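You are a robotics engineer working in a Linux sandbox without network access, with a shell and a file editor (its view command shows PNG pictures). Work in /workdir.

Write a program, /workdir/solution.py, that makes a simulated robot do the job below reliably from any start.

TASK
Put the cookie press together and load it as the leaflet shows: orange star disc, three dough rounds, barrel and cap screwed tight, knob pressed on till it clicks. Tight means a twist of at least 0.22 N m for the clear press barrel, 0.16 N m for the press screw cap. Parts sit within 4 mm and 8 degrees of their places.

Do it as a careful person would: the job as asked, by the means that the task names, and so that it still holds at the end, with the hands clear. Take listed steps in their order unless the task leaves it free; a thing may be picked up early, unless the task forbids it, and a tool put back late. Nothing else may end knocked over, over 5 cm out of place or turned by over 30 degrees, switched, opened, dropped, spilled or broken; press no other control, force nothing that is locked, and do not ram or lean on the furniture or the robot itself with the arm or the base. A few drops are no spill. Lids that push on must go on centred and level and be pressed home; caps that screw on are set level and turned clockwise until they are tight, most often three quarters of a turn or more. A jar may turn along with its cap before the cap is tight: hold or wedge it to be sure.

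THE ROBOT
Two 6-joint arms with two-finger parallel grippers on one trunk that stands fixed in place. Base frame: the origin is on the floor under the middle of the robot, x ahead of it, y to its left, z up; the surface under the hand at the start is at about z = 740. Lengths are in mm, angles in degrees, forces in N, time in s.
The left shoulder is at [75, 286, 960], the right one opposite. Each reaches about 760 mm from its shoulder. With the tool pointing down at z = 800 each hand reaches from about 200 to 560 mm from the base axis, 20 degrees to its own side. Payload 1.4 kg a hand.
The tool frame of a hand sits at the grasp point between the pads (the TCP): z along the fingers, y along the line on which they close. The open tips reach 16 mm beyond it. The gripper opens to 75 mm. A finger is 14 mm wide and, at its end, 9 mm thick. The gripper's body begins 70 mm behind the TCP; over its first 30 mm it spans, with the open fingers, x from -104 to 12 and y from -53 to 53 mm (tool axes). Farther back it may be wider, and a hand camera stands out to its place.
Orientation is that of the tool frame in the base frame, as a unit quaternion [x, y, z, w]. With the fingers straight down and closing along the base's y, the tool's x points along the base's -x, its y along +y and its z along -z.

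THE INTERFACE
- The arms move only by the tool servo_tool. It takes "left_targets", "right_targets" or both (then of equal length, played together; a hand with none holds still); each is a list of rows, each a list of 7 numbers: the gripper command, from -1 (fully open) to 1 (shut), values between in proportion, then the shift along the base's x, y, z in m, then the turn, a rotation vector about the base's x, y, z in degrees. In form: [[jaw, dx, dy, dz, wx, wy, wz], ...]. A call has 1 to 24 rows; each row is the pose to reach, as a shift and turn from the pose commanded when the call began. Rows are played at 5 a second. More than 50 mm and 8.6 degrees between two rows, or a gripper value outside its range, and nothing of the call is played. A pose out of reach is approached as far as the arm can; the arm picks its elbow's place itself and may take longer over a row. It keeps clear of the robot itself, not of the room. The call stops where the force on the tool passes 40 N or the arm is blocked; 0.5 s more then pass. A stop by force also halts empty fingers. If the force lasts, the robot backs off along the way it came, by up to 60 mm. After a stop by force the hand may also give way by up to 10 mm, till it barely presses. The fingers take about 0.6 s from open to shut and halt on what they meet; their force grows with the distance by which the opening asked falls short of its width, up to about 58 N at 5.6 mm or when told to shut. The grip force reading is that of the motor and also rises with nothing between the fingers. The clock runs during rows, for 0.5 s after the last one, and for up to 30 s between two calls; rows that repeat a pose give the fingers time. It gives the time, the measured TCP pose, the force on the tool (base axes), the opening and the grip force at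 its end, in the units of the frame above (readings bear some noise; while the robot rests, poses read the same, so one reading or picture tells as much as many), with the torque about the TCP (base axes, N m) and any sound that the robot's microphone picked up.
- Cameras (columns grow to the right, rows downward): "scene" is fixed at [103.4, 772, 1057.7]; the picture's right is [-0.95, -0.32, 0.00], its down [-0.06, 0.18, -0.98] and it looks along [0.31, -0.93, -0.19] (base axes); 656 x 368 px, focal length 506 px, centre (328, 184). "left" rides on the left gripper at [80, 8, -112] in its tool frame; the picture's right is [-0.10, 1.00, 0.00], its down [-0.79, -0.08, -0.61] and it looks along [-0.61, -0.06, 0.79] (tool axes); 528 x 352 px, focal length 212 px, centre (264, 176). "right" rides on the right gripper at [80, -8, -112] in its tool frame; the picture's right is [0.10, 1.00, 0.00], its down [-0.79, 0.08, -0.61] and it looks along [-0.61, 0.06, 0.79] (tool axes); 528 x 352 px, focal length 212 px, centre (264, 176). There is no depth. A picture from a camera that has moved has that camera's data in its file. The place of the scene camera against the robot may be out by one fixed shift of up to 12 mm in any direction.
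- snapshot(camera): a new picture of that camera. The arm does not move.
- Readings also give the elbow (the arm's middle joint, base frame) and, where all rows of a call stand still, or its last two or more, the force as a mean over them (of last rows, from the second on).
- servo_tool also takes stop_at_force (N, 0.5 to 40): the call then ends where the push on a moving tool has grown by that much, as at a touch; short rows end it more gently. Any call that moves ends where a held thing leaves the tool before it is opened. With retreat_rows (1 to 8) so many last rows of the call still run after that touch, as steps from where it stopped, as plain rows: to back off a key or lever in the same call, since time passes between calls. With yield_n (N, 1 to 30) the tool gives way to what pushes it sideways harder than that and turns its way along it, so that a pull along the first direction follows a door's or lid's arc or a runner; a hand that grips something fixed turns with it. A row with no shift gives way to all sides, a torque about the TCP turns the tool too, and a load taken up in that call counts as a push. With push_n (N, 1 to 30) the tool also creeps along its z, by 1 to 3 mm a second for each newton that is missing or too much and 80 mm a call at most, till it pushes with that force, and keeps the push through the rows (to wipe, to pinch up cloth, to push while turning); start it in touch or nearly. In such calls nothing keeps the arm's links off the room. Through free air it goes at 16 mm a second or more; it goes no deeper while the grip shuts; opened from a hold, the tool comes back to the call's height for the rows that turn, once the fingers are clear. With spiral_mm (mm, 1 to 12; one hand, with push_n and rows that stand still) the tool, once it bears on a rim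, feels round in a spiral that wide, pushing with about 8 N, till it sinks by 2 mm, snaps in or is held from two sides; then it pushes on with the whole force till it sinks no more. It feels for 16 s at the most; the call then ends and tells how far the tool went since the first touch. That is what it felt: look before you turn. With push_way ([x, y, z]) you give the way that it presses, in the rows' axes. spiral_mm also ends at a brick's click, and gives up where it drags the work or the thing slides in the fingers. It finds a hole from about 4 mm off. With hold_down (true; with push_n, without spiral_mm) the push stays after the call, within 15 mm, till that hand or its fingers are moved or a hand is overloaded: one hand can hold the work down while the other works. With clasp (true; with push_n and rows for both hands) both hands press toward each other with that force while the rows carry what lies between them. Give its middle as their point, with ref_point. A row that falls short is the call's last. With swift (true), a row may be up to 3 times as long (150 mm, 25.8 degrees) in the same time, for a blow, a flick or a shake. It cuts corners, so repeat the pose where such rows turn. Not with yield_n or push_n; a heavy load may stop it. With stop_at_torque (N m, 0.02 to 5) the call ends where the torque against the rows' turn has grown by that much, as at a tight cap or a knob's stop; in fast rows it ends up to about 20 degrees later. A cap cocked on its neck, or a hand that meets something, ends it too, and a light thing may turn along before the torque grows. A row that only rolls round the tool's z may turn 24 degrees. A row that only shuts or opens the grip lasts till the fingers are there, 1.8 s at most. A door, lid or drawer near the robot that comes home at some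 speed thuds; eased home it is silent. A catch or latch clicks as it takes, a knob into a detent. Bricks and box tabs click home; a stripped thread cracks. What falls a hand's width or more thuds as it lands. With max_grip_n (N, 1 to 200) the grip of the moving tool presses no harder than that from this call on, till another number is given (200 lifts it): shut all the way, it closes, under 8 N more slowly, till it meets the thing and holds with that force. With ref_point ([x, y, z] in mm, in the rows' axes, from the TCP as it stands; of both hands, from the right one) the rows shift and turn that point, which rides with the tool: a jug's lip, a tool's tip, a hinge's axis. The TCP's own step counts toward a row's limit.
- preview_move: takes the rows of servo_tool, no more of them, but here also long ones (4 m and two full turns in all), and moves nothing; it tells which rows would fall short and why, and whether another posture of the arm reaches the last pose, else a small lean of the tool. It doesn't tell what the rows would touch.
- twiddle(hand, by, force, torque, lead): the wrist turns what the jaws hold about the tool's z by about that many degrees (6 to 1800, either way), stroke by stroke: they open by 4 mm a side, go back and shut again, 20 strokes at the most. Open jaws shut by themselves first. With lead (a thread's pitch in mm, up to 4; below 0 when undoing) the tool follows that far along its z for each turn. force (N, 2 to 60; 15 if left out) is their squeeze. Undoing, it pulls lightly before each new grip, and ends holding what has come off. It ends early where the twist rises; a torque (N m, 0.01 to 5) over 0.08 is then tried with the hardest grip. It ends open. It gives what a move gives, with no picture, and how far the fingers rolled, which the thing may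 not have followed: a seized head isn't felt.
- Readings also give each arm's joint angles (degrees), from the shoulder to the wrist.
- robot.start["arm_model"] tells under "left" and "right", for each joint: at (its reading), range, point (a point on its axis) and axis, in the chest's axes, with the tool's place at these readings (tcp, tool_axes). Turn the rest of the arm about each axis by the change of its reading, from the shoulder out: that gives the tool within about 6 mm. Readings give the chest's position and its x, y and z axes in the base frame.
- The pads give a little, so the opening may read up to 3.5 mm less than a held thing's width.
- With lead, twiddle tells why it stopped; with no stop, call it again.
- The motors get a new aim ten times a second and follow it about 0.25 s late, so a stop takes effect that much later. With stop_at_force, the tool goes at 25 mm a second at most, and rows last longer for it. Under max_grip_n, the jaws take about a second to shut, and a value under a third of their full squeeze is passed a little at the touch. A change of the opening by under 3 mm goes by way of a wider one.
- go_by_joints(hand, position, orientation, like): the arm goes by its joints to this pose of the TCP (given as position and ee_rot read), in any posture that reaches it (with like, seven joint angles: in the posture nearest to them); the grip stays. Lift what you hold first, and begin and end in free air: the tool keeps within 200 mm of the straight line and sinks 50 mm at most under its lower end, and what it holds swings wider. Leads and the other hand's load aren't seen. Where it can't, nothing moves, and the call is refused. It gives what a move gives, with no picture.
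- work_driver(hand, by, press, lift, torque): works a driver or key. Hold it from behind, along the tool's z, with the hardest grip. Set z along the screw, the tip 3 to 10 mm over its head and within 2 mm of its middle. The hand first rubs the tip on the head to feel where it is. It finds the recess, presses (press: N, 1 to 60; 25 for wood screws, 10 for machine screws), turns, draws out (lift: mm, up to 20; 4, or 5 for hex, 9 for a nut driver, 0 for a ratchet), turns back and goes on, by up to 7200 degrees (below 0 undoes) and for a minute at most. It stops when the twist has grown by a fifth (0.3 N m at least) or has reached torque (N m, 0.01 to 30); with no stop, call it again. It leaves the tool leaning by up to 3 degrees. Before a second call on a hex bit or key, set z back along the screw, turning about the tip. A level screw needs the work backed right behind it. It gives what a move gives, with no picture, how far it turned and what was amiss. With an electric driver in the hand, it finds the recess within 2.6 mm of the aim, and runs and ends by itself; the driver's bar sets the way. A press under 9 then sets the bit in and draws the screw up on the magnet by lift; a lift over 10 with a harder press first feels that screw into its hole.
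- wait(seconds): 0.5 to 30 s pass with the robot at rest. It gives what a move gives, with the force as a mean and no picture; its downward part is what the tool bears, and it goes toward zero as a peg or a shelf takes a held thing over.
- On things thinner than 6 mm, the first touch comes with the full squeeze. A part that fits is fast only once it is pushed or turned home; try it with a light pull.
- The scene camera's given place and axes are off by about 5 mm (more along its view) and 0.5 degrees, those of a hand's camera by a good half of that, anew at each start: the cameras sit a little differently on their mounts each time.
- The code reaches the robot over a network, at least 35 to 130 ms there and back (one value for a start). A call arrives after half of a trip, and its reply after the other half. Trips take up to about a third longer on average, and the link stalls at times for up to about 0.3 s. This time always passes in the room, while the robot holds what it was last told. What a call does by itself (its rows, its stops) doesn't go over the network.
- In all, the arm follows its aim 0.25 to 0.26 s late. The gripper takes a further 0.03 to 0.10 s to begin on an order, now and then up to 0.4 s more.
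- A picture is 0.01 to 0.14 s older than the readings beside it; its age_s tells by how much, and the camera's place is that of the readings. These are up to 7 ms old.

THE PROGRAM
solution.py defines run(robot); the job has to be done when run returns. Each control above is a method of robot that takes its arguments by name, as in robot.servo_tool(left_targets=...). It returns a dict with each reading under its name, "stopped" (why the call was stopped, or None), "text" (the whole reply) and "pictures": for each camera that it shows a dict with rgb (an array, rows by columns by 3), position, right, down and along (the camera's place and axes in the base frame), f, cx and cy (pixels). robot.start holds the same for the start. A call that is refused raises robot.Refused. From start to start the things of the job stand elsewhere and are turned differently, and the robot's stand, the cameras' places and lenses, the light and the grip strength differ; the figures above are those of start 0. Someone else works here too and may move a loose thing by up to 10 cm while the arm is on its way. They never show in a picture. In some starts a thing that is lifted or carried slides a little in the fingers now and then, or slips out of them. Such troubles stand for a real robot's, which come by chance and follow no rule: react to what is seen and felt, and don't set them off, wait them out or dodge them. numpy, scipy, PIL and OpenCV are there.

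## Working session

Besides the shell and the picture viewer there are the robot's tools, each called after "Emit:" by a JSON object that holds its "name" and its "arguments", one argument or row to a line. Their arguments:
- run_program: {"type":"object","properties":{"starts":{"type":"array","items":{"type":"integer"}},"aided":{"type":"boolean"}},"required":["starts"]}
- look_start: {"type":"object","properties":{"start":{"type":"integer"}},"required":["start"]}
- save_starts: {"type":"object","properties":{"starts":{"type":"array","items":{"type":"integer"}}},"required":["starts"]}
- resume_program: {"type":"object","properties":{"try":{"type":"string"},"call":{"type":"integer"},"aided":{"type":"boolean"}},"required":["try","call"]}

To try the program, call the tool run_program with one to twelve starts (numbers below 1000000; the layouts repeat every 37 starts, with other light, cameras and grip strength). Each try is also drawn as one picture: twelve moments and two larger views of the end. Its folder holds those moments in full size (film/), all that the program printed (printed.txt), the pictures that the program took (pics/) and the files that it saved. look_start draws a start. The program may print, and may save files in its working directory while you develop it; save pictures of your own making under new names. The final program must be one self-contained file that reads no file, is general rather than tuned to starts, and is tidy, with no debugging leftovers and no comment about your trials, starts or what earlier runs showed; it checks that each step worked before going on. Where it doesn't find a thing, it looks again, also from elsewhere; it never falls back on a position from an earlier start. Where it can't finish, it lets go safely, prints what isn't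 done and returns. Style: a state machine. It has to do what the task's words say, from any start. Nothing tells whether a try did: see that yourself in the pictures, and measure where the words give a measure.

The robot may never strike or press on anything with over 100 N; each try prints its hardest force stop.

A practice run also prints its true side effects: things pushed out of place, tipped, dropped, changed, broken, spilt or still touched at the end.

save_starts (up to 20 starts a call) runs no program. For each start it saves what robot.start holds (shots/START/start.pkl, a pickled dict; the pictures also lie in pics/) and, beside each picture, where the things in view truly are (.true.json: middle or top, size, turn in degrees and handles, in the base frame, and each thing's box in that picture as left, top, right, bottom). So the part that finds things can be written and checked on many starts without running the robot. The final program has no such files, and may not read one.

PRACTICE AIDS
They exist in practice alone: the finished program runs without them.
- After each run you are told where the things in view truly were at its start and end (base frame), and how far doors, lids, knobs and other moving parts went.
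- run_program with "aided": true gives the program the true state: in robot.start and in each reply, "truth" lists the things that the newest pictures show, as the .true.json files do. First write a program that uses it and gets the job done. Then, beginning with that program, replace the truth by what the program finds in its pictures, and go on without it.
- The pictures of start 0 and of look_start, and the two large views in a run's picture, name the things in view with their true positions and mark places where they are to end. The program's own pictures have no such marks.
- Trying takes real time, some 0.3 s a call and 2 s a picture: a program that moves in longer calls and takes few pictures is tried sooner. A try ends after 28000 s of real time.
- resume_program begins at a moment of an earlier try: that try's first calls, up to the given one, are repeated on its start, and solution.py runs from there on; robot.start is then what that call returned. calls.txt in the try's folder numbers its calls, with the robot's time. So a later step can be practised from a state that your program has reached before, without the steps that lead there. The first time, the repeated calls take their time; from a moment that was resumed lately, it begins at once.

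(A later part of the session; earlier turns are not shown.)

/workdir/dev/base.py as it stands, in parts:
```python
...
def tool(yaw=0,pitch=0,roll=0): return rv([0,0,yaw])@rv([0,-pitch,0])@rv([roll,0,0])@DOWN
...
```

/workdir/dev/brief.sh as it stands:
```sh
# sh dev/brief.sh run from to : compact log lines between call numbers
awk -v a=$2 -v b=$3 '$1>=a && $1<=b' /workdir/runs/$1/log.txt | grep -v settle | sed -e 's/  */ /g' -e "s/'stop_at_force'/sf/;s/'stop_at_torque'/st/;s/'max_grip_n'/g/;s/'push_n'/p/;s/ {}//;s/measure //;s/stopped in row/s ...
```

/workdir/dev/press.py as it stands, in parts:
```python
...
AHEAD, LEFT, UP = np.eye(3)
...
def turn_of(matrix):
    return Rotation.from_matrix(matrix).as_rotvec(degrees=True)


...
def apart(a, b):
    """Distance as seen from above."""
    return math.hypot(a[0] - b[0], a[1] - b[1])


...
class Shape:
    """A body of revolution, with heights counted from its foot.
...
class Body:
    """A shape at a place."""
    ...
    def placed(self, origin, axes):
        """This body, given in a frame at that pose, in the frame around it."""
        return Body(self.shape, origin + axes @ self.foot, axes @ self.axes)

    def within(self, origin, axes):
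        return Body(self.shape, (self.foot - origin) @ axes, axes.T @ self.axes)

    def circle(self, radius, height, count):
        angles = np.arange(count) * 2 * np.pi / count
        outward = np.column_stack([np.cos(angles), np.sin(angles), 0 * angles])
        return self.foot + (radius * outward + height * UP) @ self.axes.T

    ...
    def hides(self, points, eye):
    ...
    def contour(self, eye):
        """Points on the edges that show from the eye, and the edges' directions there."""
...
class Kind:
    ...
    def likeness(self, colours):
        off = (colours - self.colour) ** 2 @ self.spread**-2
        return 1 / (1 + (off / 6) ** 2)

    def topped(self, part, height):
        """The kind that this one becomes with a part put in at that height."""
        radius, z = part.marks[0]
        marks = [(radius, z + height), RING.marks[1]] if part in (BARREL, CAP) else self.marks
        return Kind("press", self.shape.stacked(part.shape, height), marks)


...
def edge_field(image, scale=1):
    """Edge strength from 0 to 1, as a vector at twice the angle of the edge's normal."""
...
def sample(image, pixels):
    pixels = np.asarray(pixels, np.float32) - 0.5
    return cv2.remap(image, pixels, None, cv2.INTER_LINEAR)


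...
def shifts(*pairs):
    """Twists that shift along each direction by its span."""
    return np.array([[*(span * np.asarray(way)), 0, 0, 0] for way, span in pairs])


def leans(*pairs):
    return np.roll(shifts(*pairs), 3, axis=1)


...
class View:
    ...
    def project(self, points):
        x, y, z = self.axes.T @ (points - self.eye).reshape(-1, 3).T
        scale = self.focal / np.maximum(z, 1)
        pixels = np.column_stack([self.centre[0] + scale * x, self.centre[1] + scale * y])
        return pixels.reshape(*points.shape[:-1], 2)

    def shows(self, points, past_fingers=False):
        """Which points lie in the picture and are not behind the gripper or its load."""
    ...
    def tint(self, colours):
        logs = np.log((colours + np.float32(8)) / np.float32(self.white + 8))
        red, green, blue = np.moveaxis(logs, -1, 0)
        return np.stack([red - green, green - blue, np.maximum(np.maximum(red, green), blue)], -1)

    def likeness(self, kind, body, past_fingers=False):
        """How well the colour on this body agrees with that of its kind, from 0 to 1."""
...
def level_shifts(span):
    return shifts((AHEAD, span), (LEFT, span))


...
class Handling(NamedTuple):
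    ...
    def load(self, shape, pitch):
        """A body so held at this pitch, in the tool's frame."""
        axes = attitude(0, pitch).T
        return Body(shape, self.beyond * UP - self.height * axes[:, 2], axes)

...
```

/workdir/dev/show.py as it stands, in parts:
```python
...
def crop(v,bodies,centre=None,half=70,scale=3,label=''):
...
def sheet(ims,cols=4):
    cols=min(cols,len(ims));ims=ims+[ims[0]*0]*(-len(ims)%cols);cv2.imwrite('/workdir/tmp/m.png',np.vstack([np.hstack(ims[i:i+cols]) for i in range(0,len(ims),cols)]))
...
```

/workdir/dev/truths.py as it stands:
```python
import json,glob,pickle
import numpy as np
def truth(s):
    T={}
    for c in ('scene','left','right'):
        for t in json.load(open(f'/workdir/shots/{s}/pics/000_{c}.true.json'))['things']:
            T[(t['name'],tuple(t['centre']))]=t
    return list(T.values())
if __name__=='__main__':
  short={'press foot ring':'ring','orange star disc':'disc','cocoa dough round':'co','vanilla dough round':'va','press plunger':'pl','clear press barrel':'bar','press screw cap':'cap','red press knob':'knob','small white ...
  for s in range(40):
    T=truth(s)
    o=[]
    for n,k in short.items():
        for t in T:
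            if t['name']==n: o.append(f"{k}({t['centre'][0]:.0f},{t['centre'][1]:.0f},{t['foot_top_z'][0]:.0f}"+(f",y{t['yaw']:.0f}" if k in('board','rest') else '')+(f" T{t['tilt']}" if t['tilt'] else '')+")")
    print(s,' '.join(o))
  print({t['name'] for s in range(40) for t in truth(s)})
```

```bash
cd /workdir/dev; cat > tload.py <<'E'
import sys; from show import *
np.set_printoptions(precision=1,suppress=True,linewidth=200)
ims=[]
for run in sys.argv[1:]:
    R,C=load(run)
    for r in R:
        if r['tag']!='load' or r['state']!='line_up': continue
        v=r['view'];v.load=r['prior'];b=r['prior'].placed(v.tcp,v.tool);x,y,z=v.tool.T
        f0,s0=v.fit(b,shifts((y,0.5)),held=True)
        f1,s1=v.fit(b,np.vstack([shifts((UP,6),(y,1.5)),leans((y,6))]),held=True)
        f2,s2=v.fit(b,np.vstack([shifts((x,5),(y,1.5),(z,5)),leans((y,6))]),held=True)
        out=np.cross(y,UP)
        d=lambda f:np.array([(f.middle-b.middle)@out,(f.middle-b.middle)@y,(f.middle-b.middle)[2],turn_of(f.axes@b.axes.T)@y])
        print(run[-1],r['n'],STEPS[r['done']].kind.name[:4],'%.2f %.2f %.2f'%(s0,s1,s2),d(f1),d(f2))
        if STEPS[r['done']].kind is VANILLA: ims.append(crop(v,[b,f2],half=50,scale=3.4))
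sheet(ims)
E
python3 tload.py 022_start0 022_start1 022_start7
```

```text
0 59 oran 0.60 0.61 0.63 [ 0.  -0.1 -0.2  0.3] [ 1.3  0.  -2.4 -1.8]
0 79 barr 0.46 0.49 0.49 [-0.  -0.  -1.   0.3] [ 0.3 -0.  -1.4  0.3]
0 167 coco 0.48 0.48 0.55 [ 0.  -0.1 -0.2 -0. ] [ 1.7  0.1 -2.4 -1.1]
0 207 vani 0.31 0.34 0.46 [ 0.  -0.4 -0.7 -0.2] [ 4.1 -1.2 -5.3 -3.5]
0 248 coco 0.51 0.52 0.56 [-0.  -0.2  0.1 -0.5] [ 1.4 -0.1 -1.8 -0.9]
0 270 plun 0.46 0.47 0.47 [ 0.  -0.4 -0.8 -1. ] [-1.  -0.5 -0.1 -1.8]
0 293 cap 0.43 0.47 0.47 [-0.  -0.  -0.3 -2.2] [-0.4 -0.1  0.2 -1.9]
0 378 knob 0.49 0.52 0.54 [ 0.  -0.3  0.4  0.2] [ 1.2 -0.5 -0.7 -0.3]
1 41 oran 0.58 0.64 0.66 [ 0.  -0.5 -0.3  1.6] [ 1.6  0.1 -3.1 -0.9]
1 64 barr 0.46 0.50 0.52 [ 0.   0.4 -0.9  0.1] [ 0.6  0.5 -1.8  0.1]
1 149 coco 0.50 0.56 0.65 [-0.   0.3 -1.  -0.2] [ 1.5  0.5 -2.9 -1.1]
1 173 vani 0.32 0.57 0.58 [-0.  -0.4 -2.1 -1.8] [ 0.5 -0.3 -2.8 -2.2]
1 211 coco 0.43 0.54 0.58 [-0.   0.2 -1.1 -0.7] [ 0.8  0.3 -2.4 -1. ]
1 213 coco 0.45 0.55 0.58 [-0.   0.1 -0.9 -0.7] [ 0.9  0.3 -2.2 -1.1]
1 215 coco 0.44 0.55 0.58 [ 0.   0.2 -1.2 -0.3] [ 0.9  0.3 -2.5 -0.8]
1 235 plun 0.36 0.40 0.40 [ 0.   0.2 -1.3 -0.8] [-0.9  0.2 -0.4 -1.2]
1 260 cap 0.49 0.50 0.52 [-0.   0.3 -0.3 -0.3] [ 0.6  0.6 -1.2 -1. ]
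1 361 knob 0.47 0.49 0.56 [-0.   0.3 -0.2 -0.5] [ 2.3  0.2 -2.3 -1.1]
7 60 oran 0.61 0.61 0.62 [-0.   0.5  0.  -0.4] [ 0.8  0.5 -1.  -1.5]
7 91 barr 0.50 0.53 0.53 [ 0.  -0.5 -0.2  0.6] [-0.  -0.5 -0.1  0.6]
7 93 barr 0.48 0.51 0.51 [ 0.  -0.5 -0.1  0.7] [ 0.  -0.5 -0.2  0.6]
7 95 barr 0.50 0.53 0.53 [-0.  -0.5 -0.1  0.7] [-0.2 -0.5  0.   0.6]
7 198 coco 0.14 0.40 0.54 [-0.  -0.9  4.7  3.1] [ 5.  -1.9 -0.6 -1.1]
7 245 vani 0.32 0.40 0.49 [-0.  -0.5  0.5 -2.4] [ 3.  -1.3 -1.6  4.7]
7 287 coco 0.28 0.39 0.49 [ 0.  -0.5  3.1 -1.6] [ 4.5  0.1 -0.8  2.1]
7 310 plun 0.38 0.40 0.41 [-0.  -0.6  0.5  0.5] [-2.1 -0.4  2.6 -0.5]
7 331 cap 0.42 0.44 0.45 [ 0.  -0.1  0.3 -0.7] [ 1.1 -0.  -0.2 -1.1]
7 421 knob 0.49 0.57 0.57 [-0.  -0.6  0.9  0.1] [ 0.  -0.7  0.8  0.2]
```

View /workdir/tmp/m.png

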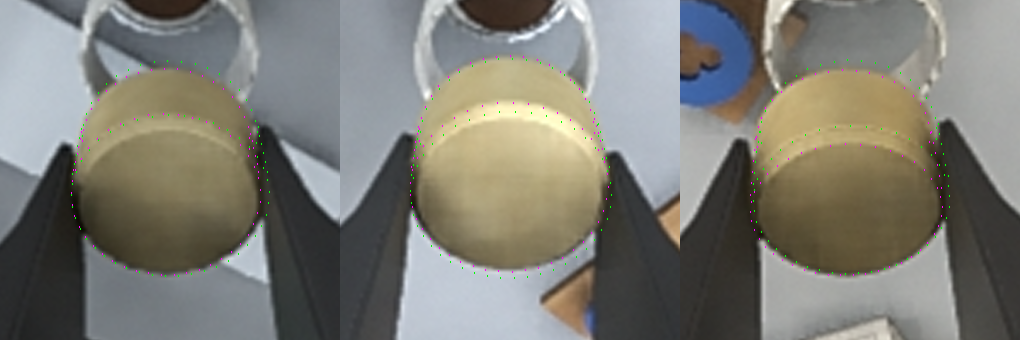

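```bash
cd /workdir/dev; cat > tdough.py <<'E'
import sys; from show import *
from truths import truth
np.set_printoptions(precision=2,suppress=True,linewidth=200)
print([t for t in truth(0) if 'dough' in t['name']])
D={COCOA.name:[],VANILLA.name:[]}
for run in ('022_start0','022_start1','022_start7'):
    R,C=load(run)
    for r in R:
        if r['tag']=='load' and r['state']=='line_up' and 'round' in STEPS[r['done']].kind.name and r['n'] not in(213,215):
            v=r['view'];D[STEPS[r['done']].kind.name].append((v,r['body'].placed(v.tcp,v.tool),True))
        if r['tag']=='measure' and r['ok'] and 'round' in r['kind'].name and r['state']=='fetch': D[r['kind'].name].append((r['view'],r['body'],False))
for k,L in D.items():
    print(k,len(L))
    for held in(True,False):
      F=[]
      for v,b,h in L:
        if h!=held: continue
        fld=edge_field(v.rgb,2);F.append((v,b,fld))
      for name,zs,half in(('top',np.arange(20,25.1,.5),None),('bottom',np.arange(-1,4.1,.5),None)):
        M=[]
        for z in zs:
            row=[]
            for r in np.arange(16,20.6,.25):
                s=0
                for v,b,fld in F:
                    P=b.circle(r,z,80);T=np.cross(b.axes[:,2],P-b.foot);keep=v.shows(P,True)
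                    if name=='bottom': keep&=((P-b.foot)@(v.eye-b.foot)*1>0)&(((P-b.foot)[:,:2]@(v.eye-b.foot)[:2])>0.3*r*apart(v.eye,b.foot))
                    P,T=P[keep],T[keep];px=v.project(P);w=v.project(P+.01*T)-px;a=2*np.arctan2(w[:,1],w[:,0])
                    s+=(sample(fld,(px*2)[None])[0]*-np.column_stack([np.cos(a),np.sin(a)])).sum(1).mean()
                row.append(s/len(F))
            M.append(row)
        M=np.array(M);pk=[(round(M[i,j],2),16+.25*j,zs[i]) for i in range(len(M)) for j in range(M.shape[1]) if M[i,j]==M[max(0,i-1):i+2,max(0,j-1):j+2].max()]
        print('  held' if held else '  table',name,[tuple(map(float,p)) for p in sorted(pk)[::-1][:4]])
E
python3 tdough.py
```

```text
[{'name': 'cocoa dough round', 'centre': [421.0, -8.0, 752.0], 'size': [40.0, 40.0, 24.0], 'yaw': 149.0, 'tilt': 0, 'foot_top_z': [740.0, 764.0], 'box': [357, 134, 385, 160]}, {'name': 'vanilla dough round', 'centre': [561.0, 133.0, 752.0], 'size': [40.0, 40.0, 24.0], 'yaw': -63.0, 'tilt': 0, 'foot_top_z': [740.0, 764.0], 'box': [391, 200, 415, 219]}, {'name': 'cocoa dough round', 'centre': [279.0, -217.0, 752.0], 'size': [40.0, 40.0, 24.0], 'yaw': 153.0, 'tilt': 0, 'foot_top_z': [740.0, 764.0], 'box': [245, 9, 277, 49]}]
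cocoa round 14
  held top [(0.46, 19.0, 23.0), (0.44, 17.5, 24.5), (0.21, 18.0, 20.0)]
  held bottom [(0.69, 18.75, 0.0), (0.65, 19.25, 2.0), (0.08, 16.75, 4.0), (0.08, 16.0, 2.0)]
  table top [(0.55, 19.25, 22.5)]
  table bottom [(0.67, 19.5, 3.5), (0.61, 18.5, -1.0), (0.18, 16.0, -0.5), (0.15, 16.75, 3.5)]
vanilla round 6
  held top [(0.53, 19.5, 23.5), (0.14, 16.0, 22.5)]
  held bottom [(0.57, 19.75, 1.0), (0.05, 16.75, 3.5)]
  table top [(0.69, 19.5, 23.0)]
  table bottom [(0.51, 19.5, 2.5), (0.26, 20.5, -1.0), (0.2, 16.0, 4.0)]
```

```bash
cd /workdir/dev; cat > tdough2.py <<'E'
import sys; from show import *
np.set_printoptions(precision=1,suppress=True,linewidth=200)
D={COCOA.name:[],VANILLA.name:[]}
for run in ('022_start0','022_start1','022_start7'):
    R,C=load(run)
    for r in R:
        if r['tag']=='load' and r['state']=='line_up' and 'round' in STEPS[r['done']].kind.name and r['n'] not in(213,215):
            v=r['view'];D[STEPS[r['done']].kind.name].append((v,r['prior'].placed(v.tcp,v.tool)))
for k,L in D.items():
  for r,zt,zb,face in((19.5,22.3,2,0),(19.5,22.3,2,1),(19.3,22.3,2,0),(19.3,22,2,1),(19.6,22,2,1)):
    sh=Shape([(0,19.8,1.5,22.5),(0,18,0,24)],[(r,zt),(r,zb)]+[(18,24)]*face);o=[];S=[]
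    for v,b in L:
        b=Body(sh,b.foot,b.axes);x,y,z=v.tool.T;v.load=b.within(v.tcp,v.tool)
        b,_=v.fit(b,level_shifts(5),held=True)
        f2,s2=v.fit(b,np.vstack([shifts((x,5),(y,1.5),(z,5)),leans((y,6))]),held=True)
        o.append((f2.middle-b.middle)[2]);S.append(s2)
    print(k[:3],r,zt,zb,face,np.array(o),'%.2f'%np.mean(S))
E
python3 tdough2.py
```

```text
coc 19.5 22.3 2 0 [-1.5 -0.9 -2.1 -1.5  0.5 -0. ] 0.60
coc 19.5 22.3 2 1 [-1.5 -1.1 -1.9 -1.4  0.5 -0.5] 0.55
coc 19.3 22.3 2 0 [-0.5  0.1 -1.1 -0.4  1.3  0.3] 0.60
coc 19.3 22 2 1 [-0.5  0.1 -0.8 -0.3  1.5 -0.1] 0.54
coc 19.6 22 2 1 [-1.6 -1.1 -1.8 -1.6  0.4 -0.5] 0.55
van 19.5 22.3 2 0 [-1.4  0.   2. ] 0.51
van 19.5 22.3 2 1 [-1.2  0.2  2.5] 0.54
van 19.3 22.3 2 0 [0.1 0.8 2.8] 0.52
van 19.3 22 2 1 [-0.3  1.   3.3] 0.53
van 19.6 22 2 1 [-1.3  0.3  2.3] 0.54
```

```bash
cd /workdir/dev; python3 - <<'E'
from show import *
R,C=load('022_start7');ims=[]
for n in(198,245,287):
    r=[r for r in R if r['n']==n and r['tag']=='load'][0];l=[x for x in R if x['tag']=='look' and x['n']<n];l=max(l,key=lambda x:x['n'])
    for v,m in((l['view'],l['n']),(r['view'],n)): ims.append(crop(v,[r['prior'].placed(v.tcp,v.tool)],v.tcp+v.tool[:,2]*15,half=50,scale=2.6,label=str(m)))
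sheet(ims[::2]+ims[1::2],3)
E
cd ..; sh dev/brief.sh 022_start7 180 204 150
```

```text
180 t310 . l tcp [386.6 191.2 841.6] yaw-19 F [-0.3 0. 1. ] Tz 0.03 w 72.7 
181 t312 . l tcp [384.3 192.3 884.5] yaw-18 F [-0.3 0.1 -0.6] Tz 0.05 w 72.7 
182 t312 press True q0.48 [387.8 190.9 740. ] moved [0.1 0.3 0. ] true [375, 195, 752] y-41 T0 z740 
182 t312 FETCH cocoa round
185 t318 cocoa round True q0.58 [372.8 -75.5 739.9] moved [-0.5 8.3 0. ] true [363, -78, 752] y-25 T0 z740 
187 t320 cocoa round True q0.68 [376.5 -85.3 740. ] moved [ 0.2 -8.7 0. ] true [363, -78, 752] y-25 T0 z740 
189 t322 cocoa round True q0.50 [371.9 -77.8 740. ] moved [0. 0. 0.] true [363, -78, 752] y-25 T0 z740 
193 t330 . l {g: 15} tcp [371.9 -78. 766.6] yaw-111 F [0. 1.3 0.1] Tz -0.01 w 38.4 
196 t333 LINE_UP cocoa round
198 t337 LOAD [-6.7 -0.5 27.2] d [-5. -1.9 0.6] pitch -1.2 d-1.1 w 38.4 true [378, 189, 898] y67 T1 z885
198 t337 press True q0.49 [387.5 191.5 740. ] moved [-0.2 0.7 0. ] true [375, 195, 752] y-41 T0 z740 ERR cocoa r l out 1.0 side 0.2 z -0.7 pitch -1 T1
202 t344 INSERT cocoa round
203 t346 . l {p: 5.0} foot [386.4 190.3 839.4] yaw-19 F [-0.4 0.2 -0.1] Tz -0.03 w 38.4 
204 t347 . l {p: 5.0} foot [386.7 190.1 837.1] yaw-19 F [ 0.5 -0.4 3.5] Tz -0.02 w 38.4 
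```

View /workdir/tmp/m.png

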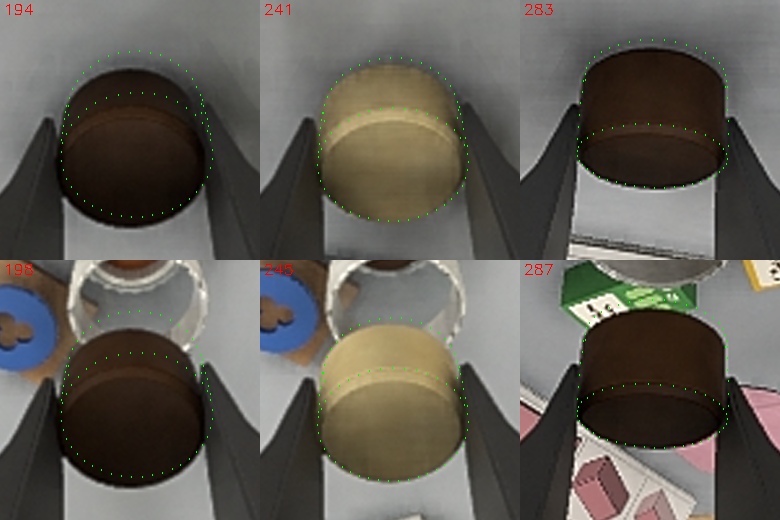

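```bash
cd /workdir/dev; grep -h -i "heard" ../runs/022_start[017]/log.txt | sed -e 's/  */ /g' | awk '{print $1,$2,$8,$9,$10,$11}' | tr '\n' ';'; grep -oh "'heard.*" ../runs/022_start[017]/log.txt | sort | uniq -c; python3 - <<'E'
from show import *
ims=[]
for run in('022_start1','022_start7'):
  R,C=load(run)
  for r in R:
    if r['tag']=='look' and r['state']=='inspect':
        v=r['view'];b=r['press'][1];ims.append(crop(v,[],b.foot+UP*max(10,b.shape.height*.65),half=65,scale=1.9,label=str(r['n'])))
sheet(ims,4)
E
```

```text
385 t624 [337.6 -57.8 905.4] yaw-52;365 t614 [355.7 -82.1 906.2] yaw-52;427 t719 [398.7 172.7 904.1] yaw-36;      3 'heard': 'snap'}
```

View /workdir/tmp/m.png

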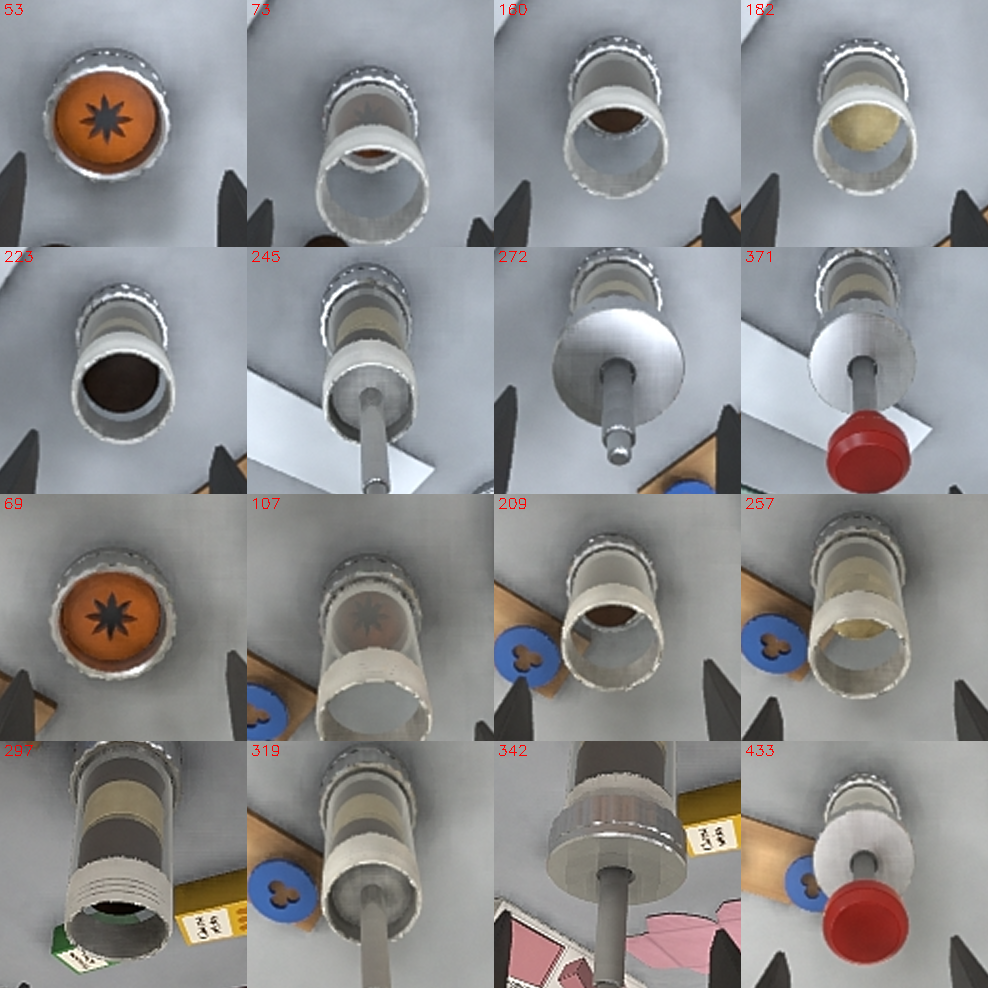

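```bash
cd /workdir; ls runs | tr '\n' ' '; grep -l "T19\|T18\|T20" runs/*/log.txt; sh dev/brief.sh 022_start1 0 999 140 | grep -B1 -A1 "sf: 10" | head -20
```

```text
002_start1 004_start0 005_start0 005_start5 006_start0 007_start0 008_start0 009_start0 010_start0 011_start0 012_start0 013_start0 014_start0 015_start0 016_start0 017_start0 018_start1 018_start13 018_start2 018_start21 018_start3 018_start4 018_start7 018_start9 019_start0 019_start1 020_start0 020_start1 021_start0 021_start1 022_start0 022_start1 022_start2 022_start7 023_start7 024_start0 024_start7 025_start7 026_start7 101 t180 . r tcp [356.6 -72.8 872.4] yaw148 F [-0.5 0.5 0.9] Tz -0.04 w 73.2 
102 t182 . r {sf: 10} tcp [357.8 -73.8 842.8] yaw148 F [ 0.3 -0.2 0.3] Tz -0.02 w 73.2 
103 t183 . r {g: 200} tcp [357.5 -74.3 841.7] yaw148 F [1.4 0.5 1.1] Tz -0.02 w 46.9 
--
111 t199 . l tcp [ 298.5 -153.5 880.2] yaw-62 F [-0.2 0.8 1. ] Tz 0.02 w 75.0 
113 t202 . l {sf: 10} tcp [ 321.2 -194.5 874.9] yaw-63 F [-0.5 2.1 1.5] Tz -0.01 w 75.0 
114 t203 . l {g: 200} tcp [ 321.1 -194.7 874.9] yaw-63 F [-0.5 0.1 -0.2] Tz -0.01 w 55.6 
--
297 t499 . r tcp [355.2 -82.2 888.3] yaw147 F [-0.3 -0.3 -0.3] Tz 0.0 w 75.2 
298 t501 . r {sf: 10} tcp [356. -83.9 860.9] yaw147 F [ 0.4 -0.4 0.3] Tz 0.0 w 75.2 
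299 t502 . r {g: 200} tcp [356.5 -84.6 860.1] yaw147 F [2. 1.1 2.6] Tz -0.04 w 56.6 
--
308 t518 . l tcp [ 334.5 -119.6 879.5] yaw-57 F [0.4 1.8 1. ] Tz 0.02 w 75.1 
310 t521 . l {sf: 10} tcp [ 360.6 -156.4 874.1] yaw-57 F [-0.2 0.7 0.8] Tz 0.0 w 75.1 
311 t523 . l {g: 200} tcp [ 361.4 -156.5 874.2] yaw-57 F [-0.7 0.3 0.9] Tz 0.03 w 55.5 
--
342 t577 knob True q0.50 [591.9 152.3 740. ] moved [-0.8 0.2 0. ] true [587, 148, 754] y-43 T0 z740 
344 t580 . l {sf: 10} tcp [585.5 153.9 789.2] yaw-16 F [-11.2 2.9 -0.3] Tz 0.01 w 60.0 stop 4 (left hand): the force on the tool changed by 
345 t581 . l {sf: 10} tcp [587. 154. 787.3] yaw-16 F [-1. 1.6 0.1] Tz 0.03 w 60.0 stop 3 (left hand): the force on the tool changed by as mu
346 t583 . l {sf: 10} tcp [588. 153.9 780.7] yaw-16 F [ 2.1 -0.8 0.4] Tz 0.0 w 60.0 stop 4 (left hand): the force on the tool changed by as 
```

```bash
cd /workdir/dev; cat > tinsp.py <<'E'
import sys; from show import *
np.set_printoptions(precision=2,suppress=True,linewidth=200)
for run in sys.argv[1:]:
  R,C=load(run);L=[r for r in R if r['tag']=='measure' and r['state']=='inspect']
  def check(r,k):
    v=r['view'];st=STEPS[k];foot=r['body'].foot;kind=st.kind;below=RING
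    for s in STEPS[:k]: below=below.topped(s.kind,s.seat)
    body=Body(kind.shape,foot+(st.release if st.twist else st.seat)*UP)
    if 'round' in kind.name:
        P=np.vstack([body.circle(a,24,24) for a in(6,11,16)]);at=P+(v.eye-P)*(848-P[0,2])/(v.eye[2]-P[0,2]);P=P[np.linalg.norm((at-foot)[:,:2],axis=1)<19]
        return f"{len(P)} {v.tint(np.median(sample(v.rgb,v.project(P)[None])[0],axis=0))}" if len(P) else '0'
    pts=body.contour(v.eye)[0];sh=(v.shows(pts)&~Body(below.shape,foot).hides(pts,v.eye)).mean()
    b,s=v.fit(body,np.vstack([level_shifts(2),leans((AHEAD,20),(LEFT,20))]) if kind is DISC else np.vstack([level_shifts(2),shifts((UP,3))]),[Body(below.shape,foot)])
    return f"vis{sh:.2f} s{s:.2f} like{v.likeness(kind,b):.2f} d{b.middle-body.middle} T{b.tilt:.0f}"
  for i,r in enumerate(L):
    k=r['done'];print(run[-2:],STEPS[k].kind.name[:5],check(r,k),'| NEG',check(L[i-1],k) if i and L[i-1]['done']<k else '')
E
python3 tinsp.py 022_start0 022_start1 022_start7 | sort -s -k2,2
```

```text
t0 barre vis1.00 s0.55 like1.00 d[-0.59  0.87 -0.49] T0 | NEG vis0.73 s0.23 like0.93 d[-1.82  0.16 -0.28] T0
t1 barre vis1.00 s0.49 like1.00 d[ 1.53  0.25 -2.05] T0 | NEG vis0.82 s0.25 like0.96 d[-0.07 -1.01  0.39] T0
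t7 barre vis1.00 s0.50 like1.00 d[0.02 0.03 0.71] T0 | NEG vis0.80 s0.25 like0.89 d[-1.52  0.35  3.94] T0
t0 cap vis0.88 s0.48 like0.99 d[-0.4  -0.3   1.35] T0 | NEG vis0.89 s0.19 like1.00 d[ 2.69  3.95 -4.97] T0
t1 cap vis0.88 s0.46 like0.99 d[-0.15  0.12 -0.14] T0 | NEG vis0.90 s0.12 like1.00 d[-1.55  2.26  3.5 ] T0
t7 cap vis0.89 s0.49 like0.99 d[-0.95 -2.39  2.39] T0 | NEG vis0.89 s0.18 like0.99 d[0.15 2.64 0.33] T0
t0 cocoa 12 [ 0.34  0.25 -0.92] | NEG 5 [ 0.03  0.03 -0.17]
t0 cocoa 59 [ 0.22  0.2  -1.39] | NEG 58 [0.1  0.25 0.03]
t1 cocoa 17 [ 0.26  0.24 -1.01] | NEG 12 [ 0.03  0.04 -0.45]
t1 cocoa 63 [ 0.25  0.15 -1.34] | NEG 63 [ 0.08  0.21 -0.06]
t7 cocoa 12 [ 0.28  0.22 -1.04] | NEG 0
t7 cocoa 8 [ 0.25  0.24 -2.16] | NEG 46 [ 0.02  0.08 -0.29]
t0 knob vis1.00 s0.62 like0.97 d[ 0.67 -0.17 -0.67] T0 | NEG vis1.00 s-0.01 like0.19 d[-1.07 -1.32  2.04] T0
t1 knob vis1.00 s0.61 like0.85 d[ 0.18  0.44 -0.12] T0 | NEG vis1.00 s-0.02 like0.19 d[ 0.26  0.41 -2.38] T0
t7 knob vis1.00 s0.59 like0.87 d[0.11 0.3  1.53] T0 | NEG vis0.73 s0.08 like0.00 d[-0.7   5.28 -0.58] T0
t0 orang vis0.67 s0.70 like0.99 d[1.55 1.51 0.  ] T13 | NEG 
t1 orang vis0.69 s0.64 like0.88 d[ 1.58 -0.48  0.  ] T6 | NEG 
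t7 orang vis0.67 s0.58 like0.55 d[-0.03 -0.67  0.  ] T1 | NEG 
t0 plung vis0.72 s0.45 like0.35 d[ 1.52  1.48 -0.99] T0 | NEG vis0.80 s0.15 like0.00 d[-2.1  -2.19 -0.74] T0
t1 plung vis0.74 s0.45 like0.20 d[ 1.02 -1.3  -1.09] T0 | NEG vis0.81 s0.13 like0.00 d[-2.07 -1.52 -0.8 ] T0
t7 plung vis0.73 s0.36 like0.09 d[ 1.4  -0.06  2.34] T0 | NEG vis0.76 s0.07 like0.71 d[-1.24 -0.46  0.89] T0
t0 vanil 35 [0.11 0.32 0.11] | NEG 34 [ 0.03  0.05 -0.48]
t1 vanil 41 [0.1  0.33 0.07] | NEG 39 [ 0.25  0.24 -0.89]
t7 vanil 10 [ 0.13  0.35 -0.2 ] | NEG 35 [ 0.13  0.13 -0.94]
```

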